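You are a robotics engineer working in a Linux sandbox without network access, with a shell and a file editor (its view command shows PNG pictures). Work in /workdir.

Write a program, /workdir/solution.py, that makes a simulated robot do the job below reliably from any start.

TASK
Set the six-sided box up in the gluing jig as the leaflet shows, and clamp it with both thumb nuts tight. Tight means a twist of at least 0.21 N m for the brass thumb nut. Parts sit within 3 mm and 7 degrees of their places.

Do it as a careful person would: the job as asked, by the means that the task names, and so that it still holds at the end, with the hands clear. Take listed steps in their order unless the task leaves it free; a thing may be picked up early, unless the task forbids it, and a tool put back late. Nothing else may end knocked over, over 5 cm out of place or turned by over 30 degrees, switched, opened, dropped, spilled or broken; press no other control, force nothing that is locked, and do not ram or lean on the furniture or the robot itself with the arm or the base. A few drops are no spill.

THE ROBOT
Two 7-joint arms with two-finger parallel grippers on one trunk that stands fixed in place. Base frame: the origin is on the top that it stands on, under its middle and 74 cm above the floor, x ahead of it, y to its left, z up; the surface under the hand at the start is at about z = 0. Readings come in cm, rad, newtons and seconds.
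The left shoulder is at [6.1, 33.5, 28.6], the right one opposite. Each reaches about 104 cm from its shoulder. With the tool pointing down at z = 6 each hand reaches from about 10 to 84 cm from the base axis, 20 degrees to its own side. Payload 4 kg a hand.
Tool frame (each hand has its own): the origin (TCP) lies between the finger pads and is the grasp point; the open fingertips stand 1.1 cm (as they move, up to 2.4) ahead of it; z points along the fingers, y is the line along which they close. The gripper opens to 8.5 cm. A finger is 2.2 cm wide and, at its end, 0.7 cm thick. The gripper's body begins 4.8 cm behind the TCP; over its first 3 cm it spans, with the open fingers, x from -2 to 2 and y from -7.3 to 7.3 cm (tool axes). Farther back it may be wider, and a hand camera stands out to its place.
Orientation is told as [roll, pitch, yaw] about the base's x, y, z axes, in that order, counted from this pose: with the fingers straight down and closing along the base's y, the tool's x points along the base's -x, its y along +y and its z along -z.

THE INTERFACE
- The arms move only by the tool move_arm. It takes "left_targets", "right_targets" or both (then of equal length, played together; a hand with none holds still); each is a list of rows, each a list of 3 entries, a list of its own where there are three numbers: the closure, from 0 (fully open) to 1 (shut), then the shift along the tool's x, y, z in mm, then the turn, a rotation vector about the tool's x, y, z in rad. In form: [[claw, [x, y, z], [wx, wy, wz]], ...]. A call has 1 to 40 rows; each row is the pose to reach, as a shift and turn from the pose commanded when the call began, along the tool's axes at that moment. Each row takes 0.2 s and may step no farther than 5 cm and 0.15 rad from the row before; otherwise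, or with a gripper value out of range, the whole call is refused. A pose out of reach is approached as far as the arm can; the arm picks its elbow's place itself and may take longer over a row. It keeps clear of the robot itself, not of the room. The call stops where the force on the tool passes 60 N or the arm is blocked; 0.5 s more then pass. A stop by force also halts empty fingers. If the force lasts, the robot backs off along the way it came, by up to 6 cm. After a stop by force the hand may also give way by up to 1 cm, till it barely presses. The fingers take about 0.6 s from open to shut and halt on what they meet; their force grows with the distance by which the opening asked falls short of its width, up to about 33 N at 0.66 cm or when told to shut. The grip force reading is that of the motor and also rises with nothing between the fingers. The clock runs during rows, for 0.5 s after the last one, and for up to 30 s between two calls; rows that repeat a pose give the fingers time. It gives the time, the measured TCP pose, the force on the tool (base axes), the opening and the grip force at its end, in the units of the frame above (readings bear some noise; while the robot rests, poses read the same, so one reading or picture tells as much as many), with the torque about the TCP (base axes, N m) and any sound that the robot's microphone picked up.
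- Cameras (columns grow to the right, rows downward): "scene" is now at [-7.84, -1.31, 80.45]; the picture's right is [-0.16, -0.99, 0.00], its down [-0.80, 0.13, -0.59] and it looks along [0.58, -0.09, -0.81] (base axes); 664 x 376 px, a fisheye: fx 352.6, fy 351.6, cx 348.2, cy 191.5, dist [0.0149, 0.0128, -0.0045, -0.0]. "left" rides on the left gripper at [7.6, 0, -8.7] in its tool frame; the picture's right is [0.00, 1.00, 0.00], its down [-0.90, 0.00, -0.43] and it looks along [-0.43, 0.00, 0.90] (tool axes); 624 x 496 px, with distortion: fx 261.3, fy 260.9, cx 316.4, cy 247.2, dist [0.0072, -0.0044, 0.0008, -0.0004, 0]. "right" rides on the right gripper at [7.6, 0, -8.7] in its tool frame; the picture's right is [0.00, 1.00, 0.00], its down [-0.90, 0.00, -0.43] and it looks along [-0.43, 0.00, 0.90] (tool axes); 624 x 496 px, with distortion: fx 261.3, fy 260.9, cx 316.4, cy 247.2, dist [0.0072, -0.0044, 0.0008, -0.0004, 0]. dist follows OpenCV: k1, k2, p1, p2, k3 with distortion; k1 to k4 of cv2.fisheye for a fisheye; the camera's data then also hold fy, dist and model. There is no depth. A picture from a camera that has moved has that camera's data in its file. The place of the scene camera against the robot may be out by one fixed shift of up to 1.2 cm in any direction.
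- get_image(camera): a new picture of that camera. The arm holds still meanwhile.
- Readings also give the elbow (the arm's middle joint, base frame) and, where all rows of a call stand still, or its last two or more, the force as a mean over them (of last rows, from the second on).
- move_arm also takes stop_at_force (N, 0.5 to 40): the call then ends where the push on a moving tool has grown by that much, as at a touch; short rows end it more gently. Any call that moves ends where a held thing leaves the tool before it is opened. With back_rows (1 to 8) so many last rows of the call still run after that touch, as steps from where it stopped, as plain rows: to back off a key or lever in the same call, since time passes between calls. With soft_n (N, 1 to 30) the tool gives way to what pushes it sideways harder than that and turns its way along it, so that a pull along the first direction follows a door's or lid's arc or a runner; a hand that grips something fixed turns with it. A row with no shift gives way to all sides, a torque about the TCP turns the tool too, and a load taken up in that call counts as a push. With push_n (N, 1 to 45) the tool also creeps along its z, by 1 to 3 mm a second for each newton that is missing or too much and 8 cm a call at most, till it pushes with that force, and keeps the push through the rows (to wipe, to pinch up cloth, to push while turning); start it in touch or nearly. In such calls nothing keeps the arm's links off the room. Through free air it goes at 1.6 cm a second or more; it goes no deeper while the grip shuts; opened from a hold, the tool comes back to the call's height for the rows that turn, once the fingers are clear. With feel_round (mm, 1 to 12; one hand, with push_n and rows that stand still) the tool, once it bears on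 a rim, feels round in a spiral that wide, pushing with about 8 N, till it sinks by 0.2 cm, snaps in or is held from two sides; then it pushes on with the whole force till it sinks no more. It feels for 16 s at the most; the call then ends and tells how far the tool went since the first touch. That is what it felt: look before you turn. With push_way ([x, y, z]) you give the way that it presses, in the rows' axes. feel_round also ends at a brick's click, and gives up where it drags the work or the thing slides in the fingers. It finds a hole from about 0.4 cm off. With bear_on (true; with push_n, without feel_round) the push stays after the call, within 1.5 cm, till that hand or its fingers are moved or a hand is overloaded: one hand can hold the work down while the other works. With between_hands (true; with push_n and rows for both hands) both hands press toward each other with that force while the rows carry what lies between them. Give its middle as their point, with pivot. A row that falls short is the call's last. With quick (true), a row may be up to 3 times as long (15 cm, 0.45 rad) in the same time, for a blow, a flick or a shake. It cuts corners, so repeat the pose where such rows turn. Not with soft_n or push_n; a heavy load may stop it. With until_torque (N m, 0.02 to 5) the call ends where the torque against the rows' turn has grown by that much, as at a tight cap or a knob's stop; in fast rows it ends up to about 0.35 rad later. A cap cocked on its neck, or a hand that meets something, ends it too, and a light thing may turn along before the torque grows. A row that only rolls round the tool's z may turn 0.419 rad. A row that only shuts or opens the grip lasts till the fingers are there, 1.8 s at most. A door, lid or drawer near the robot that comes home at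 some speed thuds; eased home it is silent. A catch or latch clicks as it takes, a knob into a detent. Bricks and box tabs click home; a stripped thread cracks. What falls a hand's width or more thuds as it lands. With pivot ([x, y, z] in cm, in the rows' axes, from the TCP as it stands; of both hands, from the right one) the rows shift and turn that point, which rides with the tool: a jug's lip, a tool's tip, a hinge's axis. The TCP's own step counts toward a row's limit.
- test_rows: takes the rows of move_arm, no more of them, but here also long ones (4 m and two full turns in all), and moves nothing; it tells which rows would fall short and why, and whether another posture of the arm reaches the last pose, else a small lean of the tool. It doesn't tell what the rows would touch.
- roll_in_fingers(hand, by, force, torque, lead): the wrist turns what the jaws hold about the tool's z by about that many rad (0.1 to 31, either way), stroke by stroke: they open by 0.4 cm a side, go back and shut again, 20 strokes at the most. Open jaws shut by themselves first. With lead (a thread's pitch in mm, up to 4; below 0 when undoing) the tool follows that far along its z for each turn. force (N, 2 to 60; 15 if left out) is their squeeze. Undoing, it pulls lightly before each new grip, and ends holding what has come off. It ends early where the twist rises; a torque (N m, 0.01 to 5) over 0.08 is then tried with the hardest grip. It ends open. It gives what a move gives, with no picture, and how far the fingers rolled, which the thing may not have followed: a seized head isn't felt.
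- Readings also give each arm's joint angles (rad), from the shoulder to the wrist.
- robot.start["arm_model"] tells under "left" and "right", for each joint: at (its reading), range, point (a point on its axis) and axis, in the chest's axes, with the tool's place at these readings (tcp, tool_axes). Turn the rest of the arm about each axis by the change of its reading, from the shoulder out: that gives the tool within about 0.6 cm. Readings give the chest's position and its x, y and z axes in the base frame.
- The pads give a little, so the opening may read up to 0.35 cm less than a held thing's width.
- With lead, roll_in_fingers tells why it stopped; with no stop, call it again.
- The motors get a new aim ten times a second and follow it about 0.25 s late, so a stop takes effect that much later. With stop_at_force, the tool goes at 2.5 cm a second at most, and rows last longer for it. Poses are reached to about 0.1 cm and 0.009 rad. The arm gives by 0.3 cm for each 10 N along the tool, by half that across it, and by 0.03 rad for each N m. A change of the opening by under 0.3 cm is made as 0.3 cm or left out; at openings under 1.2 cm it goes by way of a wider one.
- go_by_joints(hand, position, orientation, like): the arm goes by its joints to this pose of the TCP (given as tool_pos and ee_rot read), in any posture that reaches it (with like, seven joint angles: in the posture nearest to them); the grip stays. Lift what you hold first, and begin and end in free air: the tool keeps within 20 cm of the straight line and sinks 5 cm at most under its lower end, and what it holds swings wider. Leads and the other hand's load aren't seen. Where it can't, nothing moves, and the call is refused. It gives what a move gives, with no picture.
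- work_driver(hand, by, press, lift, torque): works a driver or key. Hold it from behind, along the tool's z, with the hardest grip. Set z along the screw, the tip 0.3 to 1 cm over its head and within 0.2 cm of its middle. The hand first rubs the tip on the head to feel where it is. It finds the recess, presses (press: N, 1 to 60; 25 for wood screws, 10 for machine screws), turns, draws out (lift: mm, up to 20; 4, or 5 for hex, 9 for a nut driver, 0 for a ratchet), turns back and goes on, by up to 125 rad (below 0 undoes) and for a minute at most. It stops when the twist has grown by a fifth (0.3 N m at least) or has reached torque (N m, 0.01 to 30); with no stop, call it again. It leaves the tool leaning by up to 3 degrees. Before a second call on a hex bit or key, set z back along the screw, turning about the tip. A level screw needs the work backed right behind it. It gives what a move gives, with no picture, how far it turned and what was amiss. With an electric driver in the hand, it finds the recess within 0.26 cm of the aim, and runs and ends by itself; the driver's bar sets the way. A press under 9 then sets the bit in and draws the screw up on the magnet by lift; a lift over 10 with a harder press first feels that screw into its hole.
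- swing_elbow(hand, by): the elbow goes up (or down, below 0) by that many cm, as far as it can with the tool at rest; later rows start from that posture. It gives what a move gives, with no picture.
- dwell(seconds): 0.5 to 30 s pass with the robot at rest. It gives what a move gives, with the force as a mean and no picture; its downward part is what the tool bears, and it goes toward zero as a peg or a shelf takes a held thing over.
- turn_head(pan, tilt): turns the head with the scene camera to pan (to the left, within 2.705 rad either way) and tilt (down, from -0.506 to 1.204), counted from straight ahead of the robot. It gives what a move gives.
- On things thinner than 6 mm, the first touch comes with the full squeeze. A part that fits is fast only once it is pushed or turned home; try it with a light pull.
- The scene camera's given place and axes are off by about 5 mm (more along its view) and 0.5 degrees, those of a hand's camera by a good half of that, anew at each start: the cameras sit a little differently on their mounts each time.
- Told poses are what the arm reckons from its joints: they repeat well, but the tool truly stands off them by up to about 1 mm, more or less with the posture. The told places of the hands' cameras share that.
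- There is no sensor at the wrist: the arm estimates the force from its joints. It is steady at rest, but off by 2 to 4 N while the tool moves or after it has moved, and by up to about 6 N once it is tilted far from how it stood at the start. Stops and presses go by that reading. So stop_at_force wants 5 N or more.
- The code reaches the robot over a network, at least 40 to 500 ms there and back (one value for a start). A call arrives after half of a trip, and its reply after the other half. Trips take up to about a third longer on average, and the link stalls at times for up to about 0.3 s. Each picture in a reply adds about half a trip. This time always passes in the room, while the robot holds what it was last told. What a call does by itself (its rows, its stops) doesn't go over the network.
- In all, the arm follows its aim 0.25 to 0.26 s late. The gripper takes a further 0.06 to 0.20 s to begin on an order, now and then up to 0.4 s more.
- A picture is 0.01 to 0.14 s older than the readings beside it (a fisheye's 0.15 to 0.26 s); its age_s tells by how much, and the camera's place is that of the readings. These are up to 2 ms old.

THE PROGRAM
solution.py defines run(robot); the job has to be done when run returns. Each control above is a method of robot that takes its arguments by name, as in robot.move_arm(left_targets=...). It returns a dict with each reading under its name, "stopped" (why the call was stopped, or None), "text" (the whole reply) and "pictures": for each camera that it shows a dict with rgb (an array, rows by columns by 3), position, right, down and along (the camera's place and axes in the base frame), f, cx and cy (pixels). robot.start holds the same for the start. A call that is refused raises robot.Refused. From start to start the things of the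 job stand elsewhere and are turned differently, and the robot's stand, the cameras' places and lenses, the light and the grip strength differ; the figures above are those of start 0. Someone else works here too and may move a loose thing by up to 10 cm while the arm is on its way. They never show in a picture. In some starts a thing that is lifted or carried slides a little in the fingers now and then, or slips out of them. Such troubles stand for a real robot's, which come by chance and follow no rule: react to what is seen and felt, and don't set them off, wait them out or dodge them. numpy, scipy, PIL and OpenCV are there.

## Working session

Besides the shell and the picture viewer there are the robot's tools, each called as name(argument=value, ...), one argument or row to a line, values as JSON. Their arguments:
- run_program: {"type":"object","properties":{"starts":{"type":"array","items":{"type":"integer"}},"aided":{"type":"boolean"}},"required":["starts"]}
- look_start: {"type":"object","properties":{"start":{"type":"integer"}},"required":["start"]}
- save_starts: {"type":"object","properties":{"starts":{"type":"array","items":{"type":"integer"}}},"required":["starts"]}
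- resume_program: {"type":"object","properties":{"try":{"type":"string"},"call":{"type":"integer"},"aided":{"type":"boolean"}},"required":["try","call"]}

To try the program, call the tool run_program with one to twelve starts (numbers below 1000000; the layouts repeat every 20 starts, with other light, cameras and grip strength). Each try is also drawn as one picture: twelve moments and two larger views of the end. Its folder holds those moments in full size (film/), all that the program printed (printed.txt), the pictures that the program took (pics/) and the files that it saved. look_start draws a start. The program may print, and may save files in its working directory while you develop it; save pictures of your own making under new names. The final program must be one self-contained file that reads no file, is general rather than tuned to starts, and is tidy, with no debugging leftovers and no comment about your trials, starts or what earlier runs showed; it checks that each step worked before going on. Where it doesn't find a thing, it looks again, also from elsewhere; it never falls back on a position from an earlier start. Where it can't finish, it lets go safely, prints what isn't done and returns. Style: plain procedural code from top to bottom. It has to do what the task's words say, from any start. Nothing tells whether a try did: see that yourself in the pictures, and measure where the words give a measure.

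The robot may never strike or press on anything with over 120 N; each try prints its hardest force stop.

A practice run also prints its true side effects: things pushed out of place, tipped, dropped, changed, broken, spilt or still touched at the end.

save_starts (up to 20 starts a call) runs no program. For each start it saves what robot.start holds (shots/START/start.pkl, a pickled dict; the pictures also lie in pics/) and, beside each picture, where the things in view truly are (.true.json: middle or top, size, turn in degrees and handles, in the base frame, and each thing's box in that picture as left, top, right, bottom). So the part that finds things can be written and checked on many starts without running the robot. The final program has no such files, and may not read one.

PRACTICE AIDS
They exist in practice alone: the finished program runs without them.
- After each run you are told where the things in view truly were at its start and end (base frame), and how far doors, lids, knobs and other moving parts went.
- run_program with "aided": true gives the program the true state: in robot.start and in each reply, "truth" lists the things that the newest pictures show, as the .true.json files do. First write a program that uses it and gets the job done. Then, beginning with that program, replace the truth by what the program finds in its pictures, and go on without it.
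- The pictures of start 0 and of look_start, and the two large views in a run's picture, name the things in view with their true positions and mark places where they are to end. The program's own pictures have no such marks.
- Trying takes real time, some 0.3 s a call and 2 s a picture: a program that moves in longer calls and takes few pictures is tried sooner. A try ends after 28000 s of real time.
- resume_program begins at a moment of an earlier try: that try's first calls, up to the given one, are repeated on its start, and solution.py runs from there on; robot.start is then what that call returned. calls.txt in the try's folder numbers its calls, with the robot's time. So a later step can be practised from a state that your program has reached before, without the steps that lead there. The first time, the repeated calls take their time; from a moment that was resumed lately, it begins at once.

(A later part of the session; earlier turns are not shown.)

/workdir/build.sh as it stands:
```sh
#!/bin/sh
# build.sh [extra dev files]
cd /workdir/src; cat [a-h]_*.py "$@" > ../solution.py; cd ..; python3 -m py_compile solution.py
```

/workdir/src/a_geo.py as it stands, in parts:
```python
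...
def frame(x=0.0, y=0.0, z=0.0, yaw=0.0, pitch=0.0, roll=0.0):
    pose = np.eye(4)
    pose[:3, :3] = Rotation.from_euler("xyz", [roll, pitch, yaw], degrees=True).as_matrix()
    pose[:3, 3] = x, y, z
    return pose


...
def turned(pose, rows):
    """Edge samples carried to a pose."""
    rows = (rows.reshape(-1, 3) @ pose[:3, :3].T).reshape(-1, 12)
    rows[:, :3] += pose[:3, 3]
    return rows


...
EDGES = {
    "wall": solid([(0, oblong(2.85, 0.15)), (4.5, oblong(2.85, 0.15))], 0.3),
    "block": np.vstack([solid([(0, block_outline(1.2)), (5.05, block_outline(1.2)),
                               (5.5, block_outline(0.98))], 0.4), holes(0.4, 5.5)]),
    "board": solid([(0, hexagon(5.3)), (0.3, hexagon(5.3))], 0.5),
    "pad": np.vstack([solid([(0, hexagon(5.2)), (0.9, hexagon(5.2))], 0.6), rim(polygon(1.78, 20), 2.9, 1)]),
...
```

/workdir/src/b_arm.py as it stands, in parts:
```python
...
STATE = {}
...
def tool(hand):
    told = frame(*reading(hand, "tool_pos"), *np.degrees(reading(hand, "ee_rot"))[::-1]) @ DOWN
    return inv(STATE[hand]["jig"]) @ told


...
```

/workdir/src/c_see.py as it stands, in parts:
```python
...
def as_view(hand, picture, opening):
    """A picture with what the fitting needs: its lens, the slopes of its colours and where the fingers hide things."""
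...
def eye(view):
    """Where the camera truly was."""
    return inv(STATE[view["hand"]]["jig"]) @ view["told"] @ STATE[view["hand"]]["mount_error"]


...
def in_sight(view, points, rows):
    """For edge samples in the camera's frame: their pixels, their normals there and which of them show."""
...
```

```bash
cd /workdir && cat src/d_find.py src/e_move.py
```

```text
# ---------------------------------------------------------------- finding the jig and the parts

TINT = {"wall": "card", "block": "red", "board": "card", "pad": "wood", "bar": "green", "nut": "brass"}
# Points of a part that have its colour, from wherever they are seen.
CORE = {
    "wall": grid([0, -2, 2], [0], [3.2, 4]),
    "block": grid([-0.3], [0], [2.75, 1, 4.5]),
    "board": np.vstack([(0, 0, 0.15), np.c_[hexagon(3.3), np.full(6, 0.15)]]),
    "pad": np.vstack([(0, 0, 0.9), np.c_[hexagon(3.9), np.full(6, 0.9)]]),
    "bar": grid([0, -4, 4, -8, 8], [0], [0.9]),
    "nut": grid([0, -0.9, 0.9], [0], [1.2]),
}
BENCH_AREA = (-42, 36), (-62, 44)
# How a part stands to begin with: its pose, its possible turns and where on the bench it may be.
STANDS = {
    "wall": [(frame(z=0.6), [90], ((-8, 14), (17, 22)))],
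    "block": [(frame(), range(0, 360, 10), BENCH_AREA)],
    "board": [(frame(z=5.9, roll=90), [90], ((-6, -2), (30, 37)))],
    "pad": [(frame(), range(0, 60, 3), BENCH_AREA)],
    "bar": [(frame(), np.arange(0, 180, 1.5), BENCH_AREA)],
    "nut": [(frame(), [0], BENCH_AREA)],
}
ON_BENCH = (0.4, 0.4, 0.02, 0.2, 0.2, 8)


def middle_of(kind, pose):
    return (pose @ BOXES[kind][0][0])[:3, 3]


def bench_colour(view):
    """The commonest colour of a picture taken from above."""
    colours = cv2.GaussianBlur(view["image"], (0, 0), 2)[view["free"] > 100][::7]
    hues = np.diff(np.log(colours + 4), axis=1)
    counts, *bins = np.histogram2d(*hues.T, bins=np.arange(-0.6, 0.6, 0.01))
    peak = np.unravel_index(cv2.GaussianBlur(counts, (0, 0), 1.5).argmax(), counts.shape)
    return np.median(colours[norm(hues - [bins[0][peak[0]], bins[1][peak[1]]] - 0.005, axis=1) < 0.04], axis=0)


def candidates(view, edges, tint, core, stands, within=None):
    """Poses at which a shape has the right colour, the best match of edges first."""
    into_camera, mask, edges = inv(eye(view)), tinted(view, tint), thinned(edges)

    def has_tint(points, unseen):
        pixels = to_pixels(view, moved(into_camera, points))
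        return np.where(sample(view["free"], pixels) > 100, sample(mask, pixels), unseen)

    found = []
    for stand, turns, (xs, ys) in stands:
        stand = frame(*-moved(stand, core[0])[:2]) @ stand
        places = grid(np.arange(*xs, 0.25), np.arange(*ys, 0.25))
        if within is not None:
            places = places[norm(places[:, :2] - within[0][:2], axis=1) < within[1]]
        places = places[has_tint(places + moved(stand, core[0]), False)]
        for turn in turns:
            pose, shifts = frame(yaw=turn) @ stand, places
            for point in moved(pose, core[1:]):
                shifts = shifts[has_tint(shifts + point, True)]
            if len(shifts):
                scores = scan(view, edges, pose, shifts)
                found += [(scores[k], frame(*shifts[k]) @ pose) for k in np.argsort(-scores)[:40] if scores[k] > 0.2]
    return sorted(found, key=lambda one: -one[0])


def overlap(kind, one, other):
    return distance(moved(one, CORE[kind]), placed(other, BOXES[kind])).min() < 0.8


def spot(view, kind, stands, within=None):
    """The parts of a kind that a picture shows, each with the share of its edges that was found."""
    tried, found = [], []
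    for _, guess in candidates(view, EDGES[kind], TINT[kind], CORE[kind], stands, within):
        if len(tried) >= 30:
            break
        if any(gap(guess, one) < (0.7, 0) and gap(guess, one)[1] < 25 for one in tried):
            continue
        if sum(overlap(kind, guess, one) for one in tried) >= 3:
            continue
        tried.append(guess)
        pose, support, _ = fit([view], EDGES[kind], guess, ON_BENCH)
        if support > 0.55 and distance(middle_of(kind, pose)[None], ROOM_BOXES[2:] + JIG_BOXES)[0] > 0:
            found.append((support, pose))
    parts = []
    for support, pose in sorted(found, key=lambda one: -one[0]):
        if not any(overlap(kind, pose, other) for _, other in parts):
            parts.append((support, pose))
    return parts


def share_in_sight(view, kind, pose):
    rows = turned(inv(eye(view)) @ pose, EDGES[kind])
    _, _, shown, facing = in_sight(view, rows[:, :3], rows)
    return shown.sum() / max(facing.sum(), 1)


def take_stock(view, kinds, within=None):
    """Brings the list of loose parts up to date with a picture."""
    for kind in kinds:
        seen = [pose for _, pose in spot(view, kind, STANDS[kind], within)
                if not any(overlap(kind, pose, one) for one in STATE["seated"][kind].values())]
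        kept = [pose for pose in STATE["loose"][kind] if not any(overlap(kind, pose, one) for one in seen)]
        STATE["loose"][kind] = kept + seen


def sighting(hand, target, away, headings, lean, below=12.0):
    """A pose from which the camera sees a point that far off and that many degrees from the tool's axis."""
    sight = STATE[hand]["mount"][:3, 3] + away * np.array([-np.sin(np.radians(below)), 0, np.cos(np.radians(below))])
    for heading in headings:
        pose = tool_at(*target, heading, lean) @ frame(*-sight)
        angles = posture(hand, pose)
        if angles is not None and clearance(hand, pose, 8.5, obstacles(), angles) > 1.5:
            return pose
    return None


def park(hand):
    """Takes a hand up and out of the other's way."""
    side = 1 if hand == "left" else -1
    pose = inv(STATE[hand]["jig"]) @ tool_at(32, 36 * side, 33, 180)
    return gap(tool(hand), pose)[0] < 1 or travel(hand, pose) or jump(hand, pose, posture(hand, pose)) is None


def find_jig(hand):
    """Looks for the jig from above, from one place after another, and gives its pose."""
    side = 1 if hand == "left" else -1
    core = np.vstack([(0, 0, 2.6), np.c_[hexagon(3.5), np.full(6, 2.6)]])
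    for x, y in ((36, 5 * side), (28, -10 * side), (42, 20 * side), (44, -10 * side)):
        pose = sighting(hand, (x, y, 0), 43, (180, 225, 135), 10, 15)
        if pose is None or not travel(hand, pose):
            continue
        view = look(hand)
        STATE[hand]["bench_colour"] = bench_colour(view)
        stands = [(frame(), range(-90, 90, 3), ((10, 70), (-40, 40)))]
        for _, guess in candidates(view, JIG_EDGES, "wood", core, stands)[:1]:
            jig, support, _ = fit([view], JIG_EDGES, guess, (0.5, 0.5, 0.4, 0.4, 0.4, 3))
            if support > 0.6:
                return frame(*jig[:2, 3], yaw=np.degrees(np.arctan2(jig[1, 0], jig[0, 0])))
    return None


def calibrate(hand):
    """Views the jig from all round to learn both where it is and how the camera truly sits on the hand."""
    side = 1 if hand == "left" else -1
    if STATE[hand]["bench_colour"] is None:
        pose = sighting(hand, (-8, 0, 0), 38, (180, 225, 135), 10, 15)
        if pose is None or not travel(hand, pose):
            return False
        STATE[hand]["bench_colour"] = bench_colour(look(hand))
    views = []
    for heading, lean, away in ((180, 0, 23), (90, -20, 26), (10, 0, 23), (-80, 0, 23), (-150, 20, 23)):
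        pose = sighting(hand, (0, 0, 2), away, side * (heading + np.array([0, 20, -20, 40, -40])), lean)
        if pose is not None and travel(hand, pose):
            views.append(look(hand))
    if len(views) < 3:
        return False
    jig = np.eye(4)
    for slack, reaches in (((1, 1, 0.1, 0.05, 0.05, 2), (9, 7, 5, 3)), ((1, 1, 0.05, 0.05, 0.05, 2), (3, 2, 1.5, 1.5))):
        jig, support, change = fit(views, JIG_EDGES, jig, slack, reaches=reaches, mount_slack=(0.4,) * 6)
        STATE[hand]["mount_error"] = STATE[hand]["mount_error"] @ change
    STATE[hand]["jig"] = STATE[hand]["jig"] @ jig
    return support > 0.6


LOOKOUTS = {"left": [(3, 22, 27), (10, 32, 32), (-6, 26, 30), (18, 28, 30), (-18, 15, 34)],
            "right": [(-12, -20, 38), (8, -36, 38), (-12, -46, 36), (-20, 2, 34), (20, -42, 32), (-26, -18, 30),
                      (-26, -48, 30), (4, -12, 30)]}


def missing(kind):
    return len(SEATS[kind]) - len(STATE["seated"][kind]) - len(STATE["loose"][kind])


def survey(hand, kinds):
    """Looks over the bench from one place after another till all the loose parts of these kinds are found."""
    park(OTHER[hand])
    set_opening(hand, 8.5)
    for kind in kinds:
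        STATE["loose"][kind] = []
    for x, y, away in LOOKOUTS[hand]:
        pose = sighting(hand, (x, y, 0), away, (180, 210, 150, 240, 120, 270, 90, 0), 5, 15)
        if pose is not None and travel(hand, pose):
            take_stock(look(hand), kinds)
        if all(missing(kind) <= 0 for kind in kinds):
            return


# ---------------------------------------------------------------- picking up and setting down

def grip_at(point, heading, lean, depth, width):
    """A way to hold a part: the tool's pose in the part's frame, with the point that deep between the fingertips."""
    return {"tool": tool_at(*point, heading, lean) @ frame(z=depth - fingertip(width)), "width": width,
            "cost": abs(lean) / 20}


def low_grip(x, heading, lean, width, foot):
    """A grip whose lowest finger corner stands at a given height."""
    return grip_at((x, 0, foot + 1.1 * abs(np.sin(np.radians(lean)))), heading, lean, 0, width)


LEANS = (0, 10, -10, 20, -20, 30, -30, 40, -40)
GRIPS = {
    "wall": [dict(grip_at((x, 0, 3.7), heading, lean, 0.8, 0.3), cost=abs(lean) / 20 + abs(x) / 3)
             for x in (0, -1.4, 1.4) for heading in (0, 180) for lean in LEANS[:7]],
    "block": [grip_at((-0.45, 0, 4.5), heading, lean, 0.9, 2.6) for heading in (0, 180) for lean in LEANS],
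    "board": [dict(one, tool=frame(0, 0, 0.15, roll=-90) @ one["tool"])
              for one in (grip_at((0, 0, 5.3), heading, 0, 1.8, 0.3) for heading in (0, 180))],
    "pad": [low_grip(0, heading, lean, 3.55, 1.2) for heading in range(0, 360, 30) for lean in LEANS[:5]],
    "bar": [dict(low_grip(x, heading, lean, 2.6, 0.25), cost=abs(lean) / 15 + abs(x) / 1.5)
            for x in (0, -1.5, 1.5, -3, 3) for heading in (0, 180) for lean in LEANS[:7]],
    "nut": [low_grip(0, heading, 0, 2.95, 0.35) for heading in range(0, 360, 30)],
}
SYMMETRIES = {
    "wall": [frame(), frame(yaw=180)],
    "block": [frame()],
    "board": [frame(yaw=yaw) @ side for yaw in range(0, 360, 60) for side in (frame(), frame(z=0.3, roll=180))],
    "pad": [frame(yaw=yaw) for yaw in range(0, 360, 60)],
    "bar": [frame(), frame(yaw=180)],
    "nut": [frame(yaw=yaw) for yaw in range(0, 360, 30)],
}
SPARE = 1.4         # how much wider than a part the fingers open around it
HOVER = 7.0         # how high over its grip the hand takes its last look


def reach_cost(hand, pose, width, boxes):
    """What speaks against coming straight down to a pose, or None where it can't be done."""
    low, high = posture(hand, pose), posture(hand, raised(pose, HOVER))
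    if low is None or high is None or np.abs(low - high).max() > 0.7:
        return None
    least = min(clearance(hand, raised(pose, lift), width + SPARE, boxes, low if lift == 0 else None)
                for lift in (0, 1.5, 3, 5, HOVER))
    if least < 0.1:
        return None
    return 6 * max(0, 0.9 - least) + 3 * max(0, abs(low[6]) - 2.3) + 0.05 * abs(low[6] - joints(hand)[6])


def plan(kind, parts, goals, grips):
    """The best part to take, the grip to take it with and the goal to bring it to, or None."""
    hand, best, arrivals = HAND[kind], None, {}
    for grip in sorted(grips, key=lambda one: one["cost"]):
        if best and grip["cost"] > best["cost"]:
            break
        for part in parts:
            pose = part @ grip["tool"]
            if pose[2, 2] > -0.6 or abs(pose[2, 1]) > 0.3:
                continue
            cost = reach_cost(hand, pose, grip["width"], obstacles(without=part))
            if cost is None:
                continue
            for number, (goal, extra) in enumerate(goals):
                key = id(grip), number
                if key not in arrivals:
                    at = goal @ grip["tool"]
                    arrivals[key] = None if at[2, 2] > -0.6 else reach_cost(hand, at, grip["width"], obstacles())
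                if arrivals[key] is not None:
                    total = grip["cost"] + cost + arrivals[key] + extra
                    if best is None or total < best["cost"]:
                        best = {"cost": total, "part": part, "grip": grip, "goal": goal}
    return best


def forget(kind, part):
    STATE["loose"][kind] = [one for one in STATE["loose"][kind] if one is not part]


def look_again(view, kind, part):
    """The pose of a loose part in a close picture, or None if it is no longer about there."""
    scores = scan(view, thinned(EDGES[kind]), part, shifts := grid(span(0.5, 0.1), span(0.5, 0.1)))
    guess = frame(*shifts[np.argmax(scores - 0.1 * norm(shifts, axis=1))]) @ part
    pose, support, _ = fit([view], EDGES[kind], guess, ON_BENCH)
    return pose if support > 0.55 else None


def pick(kind, part, grip):
    """Looks at a part from close by, grips it and lifts it. Tells whether it is in the hand."""
    hand = HAND[kind]
    if not travel(hand, raised(part @ grip["tool"], HOVER)):
        forget(kind, part)
        return False
    view = look(hand)
    found = look_again(view, kind, part)
    forget(kind, part)
    if found is None:
        take_stock(view, [kind], (middle_of(kind, part), 14))
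        return False
    pose = found @ grip["tool"]
    set_opening(hand, grip["width"] + SPARE)
    if slide(hand, raised(pose, HOVER - 2)) or slide(hand, pose, 0.5, stop_at_force=10):
        slide(hand, raised(pose, HOVER))
        return False
    width = set_opening(hand, 0)
    if not -0.3 < width - grip["width"] < 0.2 or width < 0.1:
        set_opening(hand, grip["width"] + SPARE)
        slide(hand, raised(pose, HOVER))
        return False
    offset = (inv(pose) @ tool(hand))[:3, 3] * [1, 0, 1]
    STATE[hand]["load"] = {"kind": kind, "width": width, "grip": frame(*-offset) @ inv(grip["tool"])}
    slide(hand, raised(pose, 2), 0.7)
    slide(hand, raised(pose, HOVER))
    return still_held(hand)


def watch_pose():
    """Where the right camera sees, face on, what the left hand holds up over the jig."""
    return sighting("right", (0, 0, 15), 32, (90, 100, 110), -30, 38)


def measure_grip(hand, view):
    """Finds how the part now sits in the fingers, where it may have slid. Tells whether it was found."""
    load = STATE[hand]["load"]
    edges, at = EDGES[load["kind"]], tool_of(view) if view["hand"] == hand else tool(hand)
    pivot, expected = at @ frame(z=1.5), at @ load["grip"]
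    turn = 6 if load["kind"] == "pad" else 0.5
    pose, support, _ = fit([view], edges, expected, (0.3, 0.05, 0.3, 0.5, 3, turn), pivot)
    if support < 0.75:
        shifts = grid(span(1.2, 0.1), [0], span(1.6, 0.1)) @ at[:3, :3].T
        guesses = []
        for tilt in span(24, 2):
            tilted = pivot @ frame(pitch=tilt) @ inv(pivot) @ expected
            scores = scan(view, thinned(edges), tilted, shifts)
            guesses.append((scores.max(), frame(*shifts[scores.argmax()]) @ tilted))
        for _, guess in sorted(guesses, key=lambda one: -one[0])[:3]:
            other, better, _ = fit([view], edges, guess, (0.3, 0.05, 0.3, 0.5, 3, turn), pivot)
            if better > support + 0.03:
                pose, support = other, better
    if support < 0.5:
        return False
    load["grip"] = inv(at) @ pose
    return True


def holding(hand, part):
    """The tool's pose that brings the held part to a pose."""
    return part @ inv(STATE[hand]["load"]["grip"])


def short_of(hand, goal):
    """How far the held part stands above its goal."""
    return tool(hand)[2, 3] - holding(hand, goal)[2, 3]


def let_go(hand, rise=HOVER):
    load, STATE[hand]["load"] = STATE[hand]["load"], None
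    set_opening(hand, load["width"] + SPARE)
    slide(hand, raised(aim(hand), rise))


def lower_into(hand, goal, outward, entry):
    """Brings the held part down beside its seat, in to the entry and then home. Tells whether it got there."""
    above = raised(goal, entry + 0.3)
    if slide(hand, holding(hand, frame(*0.45 * outward) @ raised(above, 1.5)), 1.5) or \
            slide(hand, holding(hand, frame(*0.45 * outward) @ above), 0.5, stop_at_force=10):
        return False
    for nudge in [(0, 0)] + list(polygon(0.13, 6)):
        shift = frame(*0.03 * outward) @ frame(*nudge)
        slide(hand, holding(hand, shift @ above), 0.3, stop_at_force=10)
        slide(hand, holding(hand, shift @ raised(goal, -0.04)), 0.2, stop_at_force=10)
        if not still_held(hand):
            return False
        if short_of(hand, goal) < 0.2:
            return True
        slide(hand, raised(aim(hand), entry + 0.3 - short_of(hand, goal)), 0.4)
    return False
```

```bash
cd /workdir && cat src/f_job.py src/dev.py
```

```text
# ---------------------------------------------------------------- the leaflet's steps

# How far above its seat a part begins to enter it.
ENTRY = {"wall": 1.4, "block": 3.4, "pad": 0.7, "bar": 2.3, "nut": 1.0}
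BOARD_SIDE, BOARD_SLOPE = 30, 52


def show_to_watcher(goal):
    """Holds the left hand's thin part up over the jig and measures its grip with the right camera."""
    heading = np.degrees(np.arctan2(*holding("left", goal)[1::-1, 0]))
    upright = STATE["left"]["load"]["upright"]
    for turn in sorted((0, 180), key=lambda one: -np.cos(np.radians(heading - one))):
        pose = frame(yaw=turn) @ tool_at(0, 0, 0, 180, upright[0])
        pose = raised(pose, 13 - corners(placed(pose @ STATE["left"]["load"]["grip"],
                                                BOXES[STATE["left"]["load"]["kind"]]))[:, 2].min())
        if travel("left", pose):
            return measure_grip("left", look("right"))
    return False


def lean_of(pose):
    return np.degrees(np.arcsin(pose[2, 0]))


def check_seat(view, kind, seat):
    """The part's pose if the picture shows it in its seat, else None."""
    pose, support, _ = fit([view], EDGES[kind], seat, (0.2, 0.2, 0.15, 2, 2, 4))
    off = norm(middle_of(kind, pose) - middle_of(kind, seat)), gap(pose, seat)[1]
    return pose if support > 0.5 and off[0] < 0.27 and off[1] < 6 else None


def set_part(kind, number):
    """One try at bringing a loose part to a seat. Tells whether it sits there."""
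    hand, seat = HAND[kind], SEATS[kind][number]
    move = plan(kind, STATE["loose"][kind], [(seat @ turn, 0) for turn in SYMMETRIES[kind]], GRIPS[kind])
    if move is None or not pick(kind, move["part"], move["grip"]):
        return False
    goal = move["goal"]
    STATE[hand]["load"]["upright"] = (lean_of(tool(hand)),)
    outward = seat[:3, 3] * [1, 1, 0] / norm(seat[:2, 3]) if kind in ("wall", "block") else np.zeros(3)
    if kind == "wall" and not show_to_watcher(goal):
        return False
    over = frame(*0.45 * outward) @ raised(goal, HOVER if kind in ("wall", "block") else 5)
    if not travel(hand, holding(hand, over)):
        return False
    if kind != "wall" and not measure_grip(hand, look(hand)):
        return False
    if not lower_into(hand, goal, outward, ENTRY[kind]):
        return False
    if kind == "nut":
        screw_down(hand)
    let_go(hand)
    set_opening(hand, 8.5)
    found = check_seat(look(hand), kind, goal)
    if found is not None:
        STATE["seated"][kind][number] = found
    return found is not None


def screw_down(hand):
    for _ in range(6):
        command("roll_in_fingers", hand=hand, by=20, force=15, torque=0.3, lead=1.25)
        print(STATE["reading"]["text"])
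        STATE[hand].update(aim=None, astray=True)


def board_leaning(slope, foot):
    """The board's pose as it leans at a slope on the far wall, with its foot that far from the jig's middle."""
    return frame(yaw=BOARD_SIDE) @ frame(-foot, 0, WALL_TOP, pitch=-slope) @ frame(5.3, yaw=90)


def lay_board():
    """Stands the board on the far wall and lowers it like a lid on the lower finger."""
    hand, start = "left", board_leaning(BOARD_SLOPE, 5.05)
    move = plan("board", STATE["loose"]["board"], [(start @ turn, 0) for turn in SYMMETRIES["board"]], GRIPS["board"])
    if move is None or not pick("board", move["part"], move["grip"]):
        return False
    goal = move["goal"]
    STATE[hand]["load"]["upright"] = (0,)
    if not show_to_watcher(goal) or not travel(hand, holding(hand, raised(goal, 6))):
        return False
    slide(hand, holding(hand, raised(goal, 1.5)), 1)
    slide(hand, holding(hand, raised(goal, 0.03)), 0.2, stop_at_force=7)
    if short_of(hand, goal) > 0.3:
        return False
    look("right")
    STATE[hand]["load"], opening = None, 2.4
    set_opening(hand, opening)
    look("right")
    side, pose = frame(yaw=BOARD_SIDE), aim(hand)
    lower = -np.sign(pose[2, 1])
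    poses = []
    for share in np.linspace(0, 1, 36)[1:]:
        slope = np.radians(np.interp(share, [0, 1], [BOARD_SLOPE - 6, 4.5]))
        edge = moved(side, (10.6 * np.cos(slope) - np.interp(share, [0, 1], [5.1, 5.33]), 0, WALL_TOP + 10.6 * np.sin(slope)))
        rest = np.array([0, lower * opening / 2, fingertip(opening) - np.interp(share, [0, 1], [1.7, 0.3])])
        poses.append(frame(*edge - moved(pose, rest)) @ pose)
    play(hand, line(pose, poses[0], 0.3) + poses[:18], stop_at_force=10)
    look("right")
    play(hand, poses[18:], stop_at_force=10)
    look("right")
    slide(hand, frame(*moved(side, (1.5, 0, 0))) @ aim(hand), 0.2)
    slide(hand, raised(aim(hand), HOVER))
    set_opening(hand, 8.5)
    travel(hand, sighting(hand, (0, 0, 6), 20, (120, 150, 180, 90), 0))
    found = check_seat(look(hand), "board", SEATS["board"][0])
    if found is not None:
        STATE["seated"]["board"][0] = found
    return found is not None


def set_up():
    """Finds the jig and calibrates both cameras on it. Tells whether that worked."""
    for hand in OTHER:
        pose = tool_at(32, 36 if hand == "left" else -36, 33, 180)
        jump(hand, pose, posture(hand, pose))
    jig = find_jig("left")
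    if jig is None:
        return False
    for hand in OTHER:
        STATE[hand]["jig"] = jig
    STATE["jig_known"] = True
    return calibrate("left") and park("left") and calibrate("right")


def do_step(kind):
    hand = HAND[kind]
    kinds = [one for one in SEATS if HAND[one] == hand and len(STATE["seated"][one]) < len(SEATS[one])]
    for number in range(len(SEATS[kind])):
        if not STATE["loose"][kind]:
            survey(hand, kinds)
        if kind in ("wall", "board"):
            if gap(tool("right"), watch_pose())[0] > 1:
                park("left")
                set_opening("right", 8.5)
                travel("right", watch_pose())
        else:
            park(OTHER[hand])
        if not (lay_board() if kind == "board" else set_part(kind, number)):
            return False
    return True


def run(robot):
    begin(robot)
    if not set_up():
        print("Not done: the jig was not found.")
        return
    for kind in SEATS:
        if not do_step(kind):
            print("Not done:", kind)
            return
    park("right")


# ---- dev only
import pickle, time, os
np.set_printoptions(precision=2, suppress=True, linewidth=200)
DEV = {"calls": 0, "log": [], "npic": 0, "t0": time.process_time(), "truth": {}}
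def _p6(T):
    e = Rotation.from_matrix(T[:3, :3]).as_euler("xyz", degrees=True)
    return "(%.2f %.2f %.2f | %.1f %.1f %.1f)" % (*T[:3, 3], *e)
def _say(*a):
    print("[%d %.0fs]" % (DEV["calls"], STATE["reading"]["time"]), *a)
def _snap():
    return {k: v for k, v in STATE.items() if k != "robot"}
def _wrap(name, show):
    inner = globals()[name]
    def outer(*a, **k):
        out = inner(*a, **k)
        text = show(out, *a, **k)
        if text: _say(name, text)
        return out
    globals()[name] = outer
def _truth(r):
    for t in r.get("truth") or []:
        pass
    if r.get("truth"): DEV["truth"] = r["truth"]
_command = command
def command(control, **arguments):
    out = _command(control, **arguments)
    if not (out or "").startswith("refused"): DEV["calls"] += 1
    r = STATE["reading"]
    h = arguments.get("hand") or ("left" if "left_targets" in arguments else "right")
    DEV["log"].append((DEV["calls"], control, {k: v for k, v in arguments.items() if "targets" not in k}, r["time"], h, _p6(tool(h)), r[h + "_force"], r[h + "_width"], np.round(r[h + "_joint angles"], 2).tolist(), out))
    extra = [l for l in r["text"].split("\n") if not l.startswith(("time", "left_", "right_", "chest", "head", "left joints", "right joints", "truth"))]
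    if out or extra or control == "go_by_joints": _say(control, h, _p6(tool(h)), r[h + "_force"], r[h + "_width"], out, extra)
    return out
def look(hand):
    r = STATE["robot"].get_image(camera=hand)
    DEV["calls"] += 1; DEV["npic"] += 1
    _truth(r)
    v = as_view(hand, r["pictures"][hand], reading(hand, "width"))
    v["n"] = DEV["npic"]
    pic = {k: x for k, x in r["pictures"][hand].items() if k != "rgb"}
    DEV.setdefault("views", []).append(pickle.dumps((v["n"], hand, pic, reading(hand, "width"), _snap(), r.get("truth"))))
    return v
_fit = fit
def fit(views, edges, pose, *a, **k):
    out = _fit(views, edges, pose, *a, **k)
    DEV["last"] = (views[0].get("n"), out[1], out[0], pose)
    return out
def _last(): return "pic %s support %.2f at %s" % (DEV["last"][0], DEV["last"][1], _p6(DEV["last"][2]))
_wrap("find_jig", lambda o, h: _last())
_wrap("calibrate", lambda o, h: "%s %s %s jig %s mount %s" % (h, o, _last(), _p6(STATE[h]["jig"]), _p6(STATE[h]["mount_error"])))
_wrap("spot", lambda o, v, kind, *a: "pic %s %s %s" % (v.get("n"), kind, " ".join("%.2f%s" % (s, _p6(p)) for s, p in o)) if o else "")
_wrap("plan", lambda o, kind, *a: "%s cost %.1f part %s grip %s" % (kind, o["cost"], _p6(o["part"]), _p6(o["grip"]["tool"] @ DOWN)) if o else kind + " NONE")
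_wrap("look_again", lambda o, v, kind, part: "%s %s moved %.2f %.1f" % (kind, _last(), *gap(part, DEV["last"][2])))
_wrap("pick", lambda o, kind, *a: "%s %s width %.2f" % (kind, o, reading(HAND[kind], "width")))
_wrap("travel", lambda o, h, p: "" if o else "FAILED %s to %s" % (h, _p6(p)))
_wrap("lower_into", lambda o, h, goal, *a: "%s off %s force %s" % (o, _p6(inv(goal) @ tool(h) @ STATE[h]["load"]["grip"]), reading(h, "force")))
_wrap("check_seat", lambda o, v, kind, seat: "%s %s %s off %s" % (kind, o is not None, _last(), _p6(inv(seat) @ DEV["last"][2])))
_measure = measure_grip
def measure_grip(hand, view):
    before = STATE[hand]["load"]["grip"]
    out = _measure(hand, view)
    _say("measure_grip", out, "pic", view.get("n"), "support %.2f" % DEV["last"][1], "change in part frame", _p6(inv(before) @ STATE[hand]["load"]["grip"]))
    return out
_do_step = do_step
def do_step(kind):
    DEV.setdefault("marks", {})[kind] = pickle.dumps((DEV["calls"], _snap()))
    _say("STEP", kind)
    return _do_step(kind)
_run = run
def run(robot):
    try:
        _run(robot)
    finally:
        _say("cpu %.0f" % (time.process_time() - DEV["t0"]))
        pickle.dump({k: DEV.get(k) for k in ("log", "views", "marks")}, open("dev.pkl", "wb"))
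```

```bash
cd /workdir && ./build.sh dev.py && wc -l solution.py
```

```text
1247 solution.py
```

run_program(
  starts=[0],
  aided=true,
)

```text
start 0: the program ran to its end; ended at 293 s after 140 calls; force stops 0; side effects: hex wall is still touched; picture: runs/005_start0/film.png
truly, at the start (base frame, cm): small wall board middle [31.0, 13.5, 2.9], turned -90.0 degrees; small wall board middle [34.6, 13.5, 2.9], turned -90.0 degrees; small wall board middle [38.2, 13.5, 2.9], turned -90.0 degrees; small wall board middle [41.8, 13.5, 2.9], turned -90.0 degrees; small wall board middle [45.4, 13.5, 2.9], turned -90.0 degrees; small wall board middle [49.0, 13.5, 2.9], turned -90.0 degrees; red corner block middle [19.4, -4.8, 2.8], turned -33.0 degrees; red corner block middle [37.1, -46.7, 2.8], turned 114.0 degrees; red corner block middle [29.2, -27.5, 2.8], turned 129.0 degrees; red corner block middle [25.4, -1.6, 2.8], turned -174.0 degrees; red corner block middle [25.5, -44.2, 2.8], turned 141.0 degrees; red corner block middle [23.4, -19.6, 2.8], turned -117.0 degrees; six-sided bottom board middle [33.0, 27.5, 5.9], turned -180.0 degrees; pressing pad middle [49.7, 29.4, 1.5], turned 166.0 degrees; green clamp bar middle [56.5, -42.5, 0.7], turned -54.0 degrees; brass thumb nut middle [40.6, -30.7, 0.9], turned 72.0 degrees
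truly, at the end (base frame, cm): small wall board middle [41.5, -3.5, 3.5], turned -61.0 degrees; small wall board middle [37.0, -0.9, 3.5], turned 180.0 degrees; small wall board middle [38.2, 13.5, 2.9], turned -90.0 degrees; small wall board middle [41.8, 13.5, 2.9], turned -90.0 degrees; small wall board middle [32.5, -3.4, 3.5], turned -120.0 degrees; small wall board middle [32.2, -8.8, 4.9], turned -60.0 degrees; red corner block middle [19.4, -4.8, 2.8], turned -33.0 degrees; red corner block middle [37.1, -46.7, 2.8], turned 114.0 degrees; red corner block middle [29.2, -27.5, 2.8], turned 129.0 degrees; red corner block middle [25.4, -1.6, 2.8], turned -174.0 degrees; red corner block middle [25.5, -44.2, 2.8], turned 141.0 degrees; red corner block middle [23.4, -19.6, 2.8], turned -117.0 degrees; six-sided bottom board middle [33.0, 27.5, 5.9], turned -180.0 degrees; pressing pad middle [49.7, 29.4, 1.5], turned 166.0 degrees; green clamp bar middle [56.5, -42.5, 0.7], turned -54.0 degrees; brass thumb nut middle [40.6, -30.7, 0.9], turned 72.0 degrees
 the row's line, as far along as the tool got"]
[97 217s] move_arm left (-2.32 5.25 7.52 | -179.3 30.0 -179.8) [-1.0, -0.3, 2.2] 0.29 stopped in row 6 (left hand): the force on the tool changed by as much as was asked; the commanded pose now lies on the row's line, as far along as the tool got ["stopped in row 6 (left hand): the force on the tool changed by as much as was asked; the commanded pose now lies on the row's line, as far along as the tool got"]
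[100 222s] lower_into True off (-0.11 0.12 0.02 | 0.1 -0.0 0.0) force [-2.2, -0.1, 1.9]
[104 227s] check_seat wall True pic 20 support 0.91 at (-0.07 5.13 1.20 | 0.5 0.2 -0.4) off (-0.07 -0.02 0.00 | 0.5 0.2 -0.4)
[104 227s] plan wall cost 0.0 part (8.28 19.53 0.60 | 0.3 -0.0 89.9) grip (0.00 0.00 5.34 | 0.0 0.0 0.0)
[106 232s] go_by_joints left (8.35 19.51 12.97 | 179.4 0.2 -90.3) [2.1, 0.3, 0.9] 8.48 None []
[107 232s] look_again wall pic 21 support 0.73 at (8.35 19.57 0.60 | 0.2 -0.0 90.2) moved 0.09 0.4
[113 243s] pick wall True width 0.29
[115 249s] go_by_joints left (0.02 0.01 18.36 | 180.0 0.1 -179.9) [1.6, 2.0, -0.2] 0.29 None []
[116 249s] measure_grip True pic 22 support 0.51 change in part frame (-0.00 0.10 -0.02 | 0.6 0.2 -0.0)
[121 260s] lower_into True off (-0.03 0.10 -0.03 | 0.1 -0.1 -0.1) force [-1.1, 1.4, 0.5]
[125 264s] check_seat wall True pic 23 support 0.96 at (-4.38 2.62 1.18 | -0.5 -1.3 60.1) off (0.08 -0.05 -0.02 | -0.5 -1.3 0.1)
[125 264s] plan wall cost 0.1 part (11.89 19.55 0.60 | 0.3 0.0 90.0) grip (0.00 0.00 5.34 | 0.0 0.0 0.0)
[127 270s] go_by_joints left (11.91 19.55 12.92 | 179.6 0.1 -90.2) [1.7, 0.9, 0.5] 8.51 None []
[128 270s] look_again wall pic 24 support 0.77 at (12.29 20.26 0.60 | -0.3 -0.0 90.2) moved 0.82 0.6
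[134 280s] pick wall True width 0.29
[136 286s] go_by_joints left (0.01 -0.01 18.33 | 179.9 -0.0 0.0) [1.8, 0.1, -0.3] 0.29 None []
[137 286s] measure_grip True pic 25 support 0.57 change in part frame (-0.68 -0.00 1.80 | -0.1 0.6 -0.1)
[140 293s] move_arm left (-5.15 -2.26 7.88 | -179.9 0.7 -59.9) [3.3, 0.6, -0.3] 0.29 stopped in row 3 (left hand): the force on the tool changed by as much as was asked; the commanded pose now lies on the row's line, as far along as the tool got ["stopped in row 3 (left hand): the force on the tool changed by as much as was asked; the commanded pose now lies on the row's line, as far along as the tool got"]
[140 293s] lower_into False off (0.02 0.43 3.19 | -0.2 -0.1 -0.0) force [3.3, 0.6, -0.3]
Not done: wall
[140 293s] cpu 15
```

```bash
cd /workdir && cut -c1-260 runs/005_start0/printed.txt; ls runs/005_start0/pics
```

```text
[1 8s] go_by_joints left (32.03 36.02 32.99 | 180.0 0.1 -0.0) [1.3, -0.8, 0.3] 8.51 None []
[2 15s] go_by_joints right (31.99 -36.02 33.01 | -179.9 -0.1 -0.0) [2.5, 0.8, -0.1] 8.51 None []
[4 21s] go_by_joints left (33.71 5.12 33.02 | 179.9 -9.9 0.2) [1.0, 2.3, 2.2] 8.51 None []
[5 21s] find_jig pic 1 support 0.95 at (37.60 -6.20 -0.04 | -0.1 -0.2 0.1)
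[9 32s] go_by_joints left (0.11 -3.63 18.59 | 179.9 20.3 -90.3) [0.2, -1.0, -0.3] 8.51 None []
[12 38s] go_by_joints left (2.82 0.39 15.94 | -179.9 0.0 -170.1) [0.1, 1.8, 0.7] 8.51 None []
[16 52s] go_by_joints left (0.45 -2.85 15.90 | 179.9 0.0 100.1) [0.7, 1.1, 0.6] 8.51 None []
[19 56s] calibrate left True pic 2 support 0.91 at (-0.46 0.17 -0.09 | -0.1 -0.1 -0.2) jig (37.14 -6.03 -0.09 | -0.1 -0.1 -0.1) mount (-0.14 0.22 0.11 | -0.2 0.0 0.1)
[22 69s] go_by_joints right (-10.77 -0.15 27.95 | 179.9 -9.8 0.2) [2.3, 1.2, -2.1] 8.51 None []
[29 83s] go_by_joints right (2.90 -0.44 15.76 | -179.9 0.0 170.0) [2.1, 1.9, -0.9] 8.51 None []
[33 97s] go_by_joints right (0.45 2.92 15.81 | -180.0 -0.1 -100.0) [-0.5, 0.8, -0.2] 8.51 None []
[36 101s] calibrate right True pic 8 support 0.88 at (-0.54 0.18 -0.03 | 0.0 -0.0 -0.1) jig (37.06 -6.01 -0.03 | 0.0 -0.0 -0.0) mount (0.38 -0.07 -0.05 | -0.2 -0.0 -0.2)
[36 101s] STEP wall
[40 111s] spot pic 13 wall 0.97(4.75 19.52 0.60 | 0.1 0.0 90.1) 0.85(-6.11 19.53 0.60 | 0.0 -0.0 90.1) 0.85(-2.47 19.53 0.60 | 0.1 0.0 90.1) 0.80(11.98 19.53 0.59 | 0.0 0.0 90.1) 0.61(8.42 19.37 0.60 | -0.6 0.1 90.6)
[40 111s] spot pic 13 board 0.82(-4.24 33.60 5.92 | 90.0 -0.0 89.9)
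[40 111s] spot pic 13 pad 0.93(12.62 35.42 -0.03 | -0.2 0.2 16.0)
[42 114s] spot pic 14 wall 0.85(11.89 19.55 0.60 | 0.3 0.0 90.0) 0.84(8.28 19.53 0.60 | 0.3 -0.0 89.9) 0.75(4.72 19.59 0.60 | -0.2 -0.0 90.0) 0.68(1.05 19.55 0.60 | 0.1 -0.0 90.0)
[42 114s] spot pic 14 board 0.79(-4.32 33.63 5.90 | 90.1 -0.1 90.0)
[42 114s] spot pic 14 pad 0.96(12.57 35.49 -0.03 | -0.2 -0.1 16.0)
[45 124s] plan wall cost 0.0 part (-6.11 19.53 0.60 | 0.0 -0.0 90.1) grip (0.00 0.00 5.34 | 0.0 0.0 0.0)
[47 130s] go_by_joints left (-6.11 19.52 12.92 | -180.0 0.1 -90.1) [0.5, -0.4, 0.6] 8.51 None []
[48 130s] look_again wall pic 15 support 0.73 at (-6.05 19.50 0.60 | 0.0 0.0 89.8) moved 0.07 0.3
[54 141s] pick wall True width 0.29
[56 146s] measure_grip True pic 16 support 0.62 change in part frame (0.05 -0.09 -0.01 | -0.4 -0.3 0.0)
[61 156s] move_arm left (4.52 2.50 7.85 | 179.5 -0.4 -59.8) [1.2, 0.4, 2.7] 0.29 stopped in row 6 (left hand): the force on the tool changed by as much as was asked; the commanded pose now lies on the row's line, as far along as the tool got ["stopped in row 6
[64 160s] move_arm left (4.56 2.56 7.84 | 179.5 -0.7 -60.0) [3.1, 1.2, 1.7] 0.29 stopped in row 6 (left hand): the force on the tool changed by as much as was asked; the commanded pose now lies on the row's line, as far along as the tool got ["stopped in row 6
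[67 165s] lower_into True off (0.10 -0.12 -0.06 | -0.2 -0.1 0.0) force [1.1, -0.2, 3.0]
[71 169s] check_seat wall True pic 17 support 0.95 at (4.47 2.65 1.16 | -0.1 0.5 119.7) off (0.06 -0.05 -0.04 | -0.1 0.5 -0.3)
[71 169s] plan wall cost 3.1 part (-2.47 19.53 0.60 | 0.1 0.0 90.1) grip (-2.22 0.00 5.12 | 0.0 -30.0 0.0)
[73 179s] go_by_joints left (-2.43 17.32 12.69 | 179.9 30.2 -90.3) [2.6, -0.2, 1.0] 8.48 None []
[74 179s] look_again wall pic 18 support 0.85 at (-2.48 19.56 0.60 | 0.0 -0.0 90.3) moved 0.03 0.2
[80 189s] pick wall True width 0.29
[82 196s] go_by_joints left (-0.04 -0.01 18.19 | 179.9 30.3 179.9) [-2.0, 2.0, 2.3] 0.29 None []
[83 196s] measure_grip True pic 19 support 0.75 change in part frame (-0.02 0.11 -0.05 | 0.6 0.1 0.3)
[88 204s] move_arm left (-2.26 5.08 7.63 | -179.2 30.4 -179.8) [-0.3, 0.9, 2.4] 0.29 stopped in row 6 (left hand): the force on the tool changed by as much as was asked; the commanded pose now lies on the row's line, as far along as the tool got ["stopped in r
[91 208s] move_arm left (-2.09 5.19 7.67 | -179.3 29.8 -179.7) [-1.7, 2.6, 2.9] 0.29 stopped in row 5 (left hand): the force on the tool changed by as much as was asked; the commanded pose now lies on the row's line, as far along as the tool got ["stopped in r
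[94 213s] move_arm left (-2.14 5.23 7.60 | -179.2 30.4 179.9) [0.7, -1.0, 2.4] 0.29 stopped in row 7 (left hand): the force on the tool changed by as much as was asked; the commanded pose now lies on the row's line, as far along as the tool got ["stopped in ro
[97 217s] move_arm left (-2.32 5.25 7.52 | -179.3 30.0 -179.8) [-1.0, -0.3, 2.2] 0.29 stopped in row 6 (left hand): the force on the tool changed by as much as was asked; the commanded pose now lies on the row's line, as far along as the tool got ["stopped in 
[100 222s] lower_into True off (-0.11 0.12 0.02 | 0.1 -0.0 0.0) force [-2.2, -0.1, 1.9]
[104 227s] check_seat wall True pic 20 support 0.91 at (-0.07 5.13 1.20 | 0.5 0.2 -0.4) off (-0.07 -0.02 0.00 | 0.5 0.2 -0.4)
[104 227s] plan wall cost 0.0 part (8.28 19.53 0.60 | 0.3 -0.0 89.9) grip (0.00 0.00 5.34 | 0.0 0.0 0.0)
[106 232s] go_by_joints left (8.35 19.51 12.97 | 179.4 0.2 -90.3) [2.1, 0.3, 0.9] 8.48 None []
[107 232s] look_again wall pic 21 support 0.73 at (8.35 19.57 0.60 | 0.2 -0.0 90.2) moved 0.09 0.4
[113 243s] pick wall True width 0.29
[115 249s] go_by_joints left (0.02 0.01 18.36 | 180.0 0.1 -179.9) [1.6, 2.0, -0.2] 0.29 None []
[116 249s] measure_grip True pic 22 support 0.51 change in part frame (-0.00 0.10 -0.02 | 0.6 0.2 -0.0)
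[121 260s] lower_into True off (-0.03 0.10 -0.03 | 0.1 -0.1 -0.1) force [-1.1, 1.4, 0.5]
[125 264s] check_seat wall True pic 23 support 0.96 at (-4.38 2.62 1.18 | -0.5 -1.3 60.1) off (0.08 -0.05 -0.02 | -0.5 -1.3 0.1)
[125 264s] plan wall cost 0.1 part (11.89 19.55 0.60 | 0.3 0.0 90.0) grip (0.00 0.00 5.34 | 0.0 0.0 0.0)
[127 270s] go_by_joints left (11.91 19.55 12.92 | 179.6 0.1 -90.2) [1.7, 0.9, 0.5] 8.51 None []
[128 270s] look_again wall pic 24 support 0.77 at (12.29 20.26 0.60 | -0.3 -0.0 90.2) moved 0.82 0.6
[134 280s] pick wall True width 0.29
[136 286s] go_by_joints left (0.01 -0.01 18.33 | 179.9 -0.0 0.0) [1.8, 0.1, -0.3] 0.29 None []
[137 286s] measure_grip True pic 25 support 0.57 change in part frame (-0.68 -0.00 1.80 | -0.1 0.6 -0.1)
[140 293s] move_arm left (-5.15 -2.26 7.88 | -179.9 0.7 -59.9) [3.3, 0.6, -0.3] 0.29 stopped in row 3 (left hand): the force on the tool changed by as much as was asked; the commanded pose now lies on the row's line, as far along as the tool got ["stopped in r
[140 293s] lower_into False off (0.02 0.43 3.19 | -0.2 -0.1 -0.0) force [3.3, 0.6, -0.3]
Not done: wall
[140 293s] cpu 15
000_left.json
000_left.png
000_right.json
000_right.png
000_scene.json
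000_scene.png
008_left.json
008_left.png
010_left.json
010_left.png
014_left.json
014_left.png
018_left.json
018_left.png
024_left.json
024_left.png
026_left.json
026_left.png
032_right.json
032_right.png
034_right.json
034_right.png
037_right.json
037_right.png
041_right.json
041_right.png
047_right.json
047_right.png
049_right.json
049_right.png
054_left.json
054_left.png
057_left.json
057_left.png
064_left.json
064_left.png
074_right.json
074_right.png
092_left.json
092_left.png
096_left.json
096_left.png
106_right.json
106_right.png
130_left.json
130_left.png
133_left.json
133_left.png
144_right.json
144_right.png
154_left.json
154_left.png
157_left.json
157_left.png
167_right.json
167_right.png
```

View /workdir/runs/005_start0/film.png

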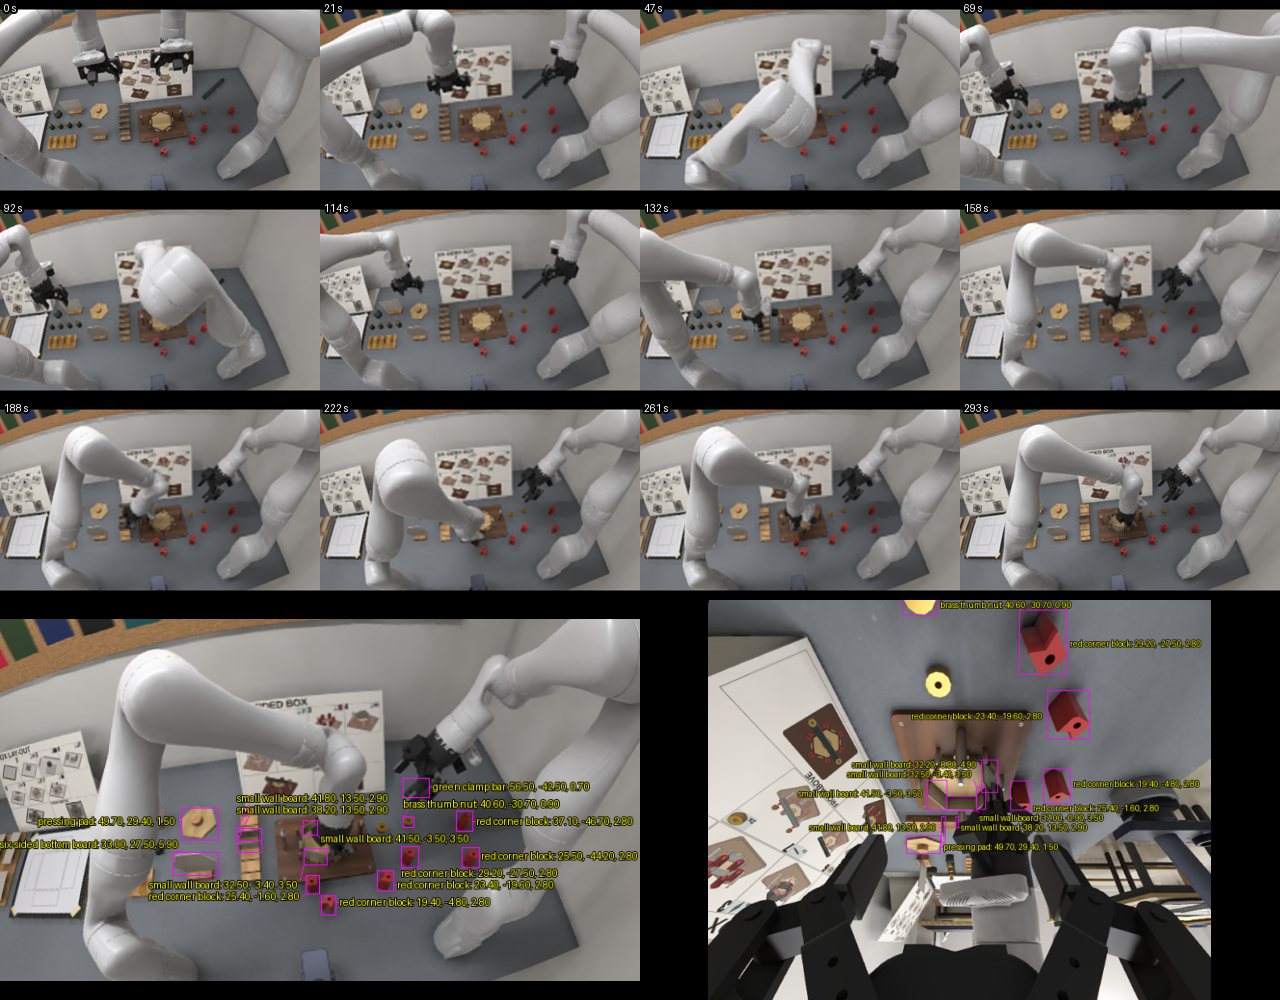

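```bash
cd /workdir && cat > dv.py <<'EOF'
import pickle, glob, sys, os, json
import numpy as np, cv2
from PIL import Image
import importlib.util
src = "".join(open(f).read() for f in sorted(glob.glob("/workdir/src/[a-h]_*.py")))
open("/tmp/plain.py","w").write(src)
sys.path.insert(0,"/tmp")
import plain as S
from plain import *
np.set_printoptions(precision=2, suppress=True, linewidth=200)
def p6(T):
    e = Rotation.from_matrix(T[:3, :3]).as_euler("xyz", degrees=True)
    return "(%.2f %.2f %.2f | %.1f %.1f %.1f)" % (*T[:3, 3], *e)
def P(x,y,z,r,p,w): return frame(x,y,z,w,p,r)
_cache={}
def rundir(run):
    return sorted(glob.glob("/workdir/runs/%03d_*"%run))[0] if isinstance(run,int) else run
def load(run):
    if run not in _cache:
        d=rundir(run)
        dev=pickle.load(open(d+"/dev.pkl","rb"))
        pics=[f for f in sorted(glob.glob(d+"/pics/*.png"), key=lambda f:int(os.path.basename(f).split("_")[0])) if not os.path.basename(f).startswith("000")]
        _cache[run]=(dev,pics)
    return _cache[run]
def getview(run,n):
    dev,pics=load(run)
    k,hand,pic,w,snap,truth=pickle.loads(dev["views"][n-1])
    STATE.clear(); STATE.update(snap)
    off=len(pics)-len(dev["views"])
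    pic=dict(pic); pic["rgb"]=np.array(Image.open(pics[n-1+max(off,0)]).convert("RGB"))
    v=as_view(hand,pic,w); v["n"]=n; v["rgb"]=pic["rgb"]; v["truth"]=truth
    return v
def draw(v,items,scale=3,crop=None,pad=40,raw=False):
    """items: (edges or kind, pose, colour)"""
    im=cv2.resize(v["rgb"],None,fx=scale,fy=scale,interpolation=cv2.INTER_CUBIC)
    allp=[]
    for e,pose,c in items:
        e=EDGES[e] if isinstance(e,str) else e
        rows=turned(inv(eye(v))@pose,e)
        px,ac,shown,facing=in_sight(v,rows[:,:3],rows)
        allp.append(px)
        if not raw:
            for p in px[shown]:
                cv2.circle(im,(int((p[0]+.5)*scale),int((p[1]+.5)*scale)),1,c,-1)
    if crop is None and allp:
        a=np.vstack(allp); lo=np.maximum(a.min(0)-pad,0); hi=np.minimum(a.max(0)+pad,v["rgb"].shape[1::-1])
        crop=(*lo,*hi)
    if crop is not None and crop!="all":
        x0,y0,x1,y1=[int(c*scale) for c in crop]; im=im[y0:y1,x0:x1]
    im=np.ascontiguousarray(im)
    cv2.putText(im,str(v["n"]),(4,16),0,0.6,(255,255,0),2)
    return im
def sheet(ims,cols=3,name="/workdir/v/a.png"):
    h=max(i.shape[0] for i in ims); w=max(i.shape[1] for i in ims)
    rows=(len(ims)+cols-1)//cols
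    out=np.zeros((rows*h,min(cols,len(ims))*w,3),np.uint8)
    for k,i in enumerate(ims):
        out[k//cols*h:k//cols*h+i.shape[0],k%cols*w:k%cols*w+i.shape[1]]=i
    Image.fromarray(out).save(name)
G,R,B=(0,255,0),(255,0,255),(0,200,255)
EOF
cat > /tmp/x.py <<'EOF'
from dv import *
ims=[]
for n in (16,19,22,25):
    v=getview(5,n)
    pose=tool("left")@STATE["left"]["load"]["grip"]
    ims.append(draw(v,[("wall",pose,G)],4))
for n,p in ((21,P(8.35,19.57,0.6,0,0,90)),(24,P(12.29,20.26,0.6,0,0,90))):
    v=getview(5,n)
    ims.append(draw(v,[("wall",p,G)],3))
sheet(ims)
EOF
PYTHONPATH=. python3 /tmp/x.py
```

```text
Traceback (most recent call last):
  File "/tmp/x.py", line 1, in <module>
    from dv import *
  File "/workdir/dv.py", line 2, in <module>
    import numpy as np, cv2
ModuleNotFoundError: No module named 'cv2'
```

View /workdir/v/a.png

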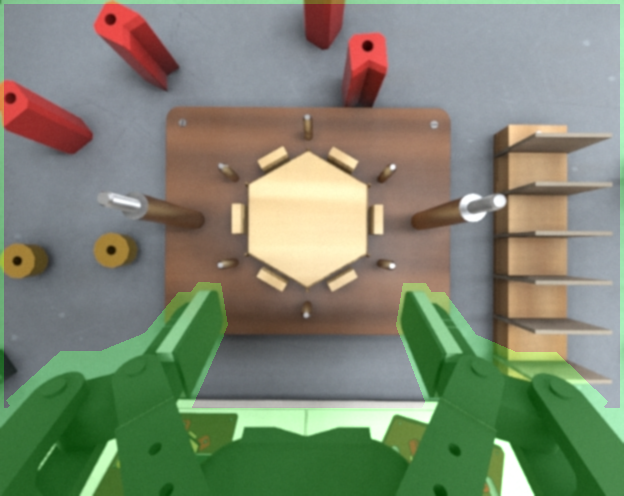

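```bash
cd /workdir && cp /tmp/x.py x.py && python3 x.py
```

```text
(no output)
```

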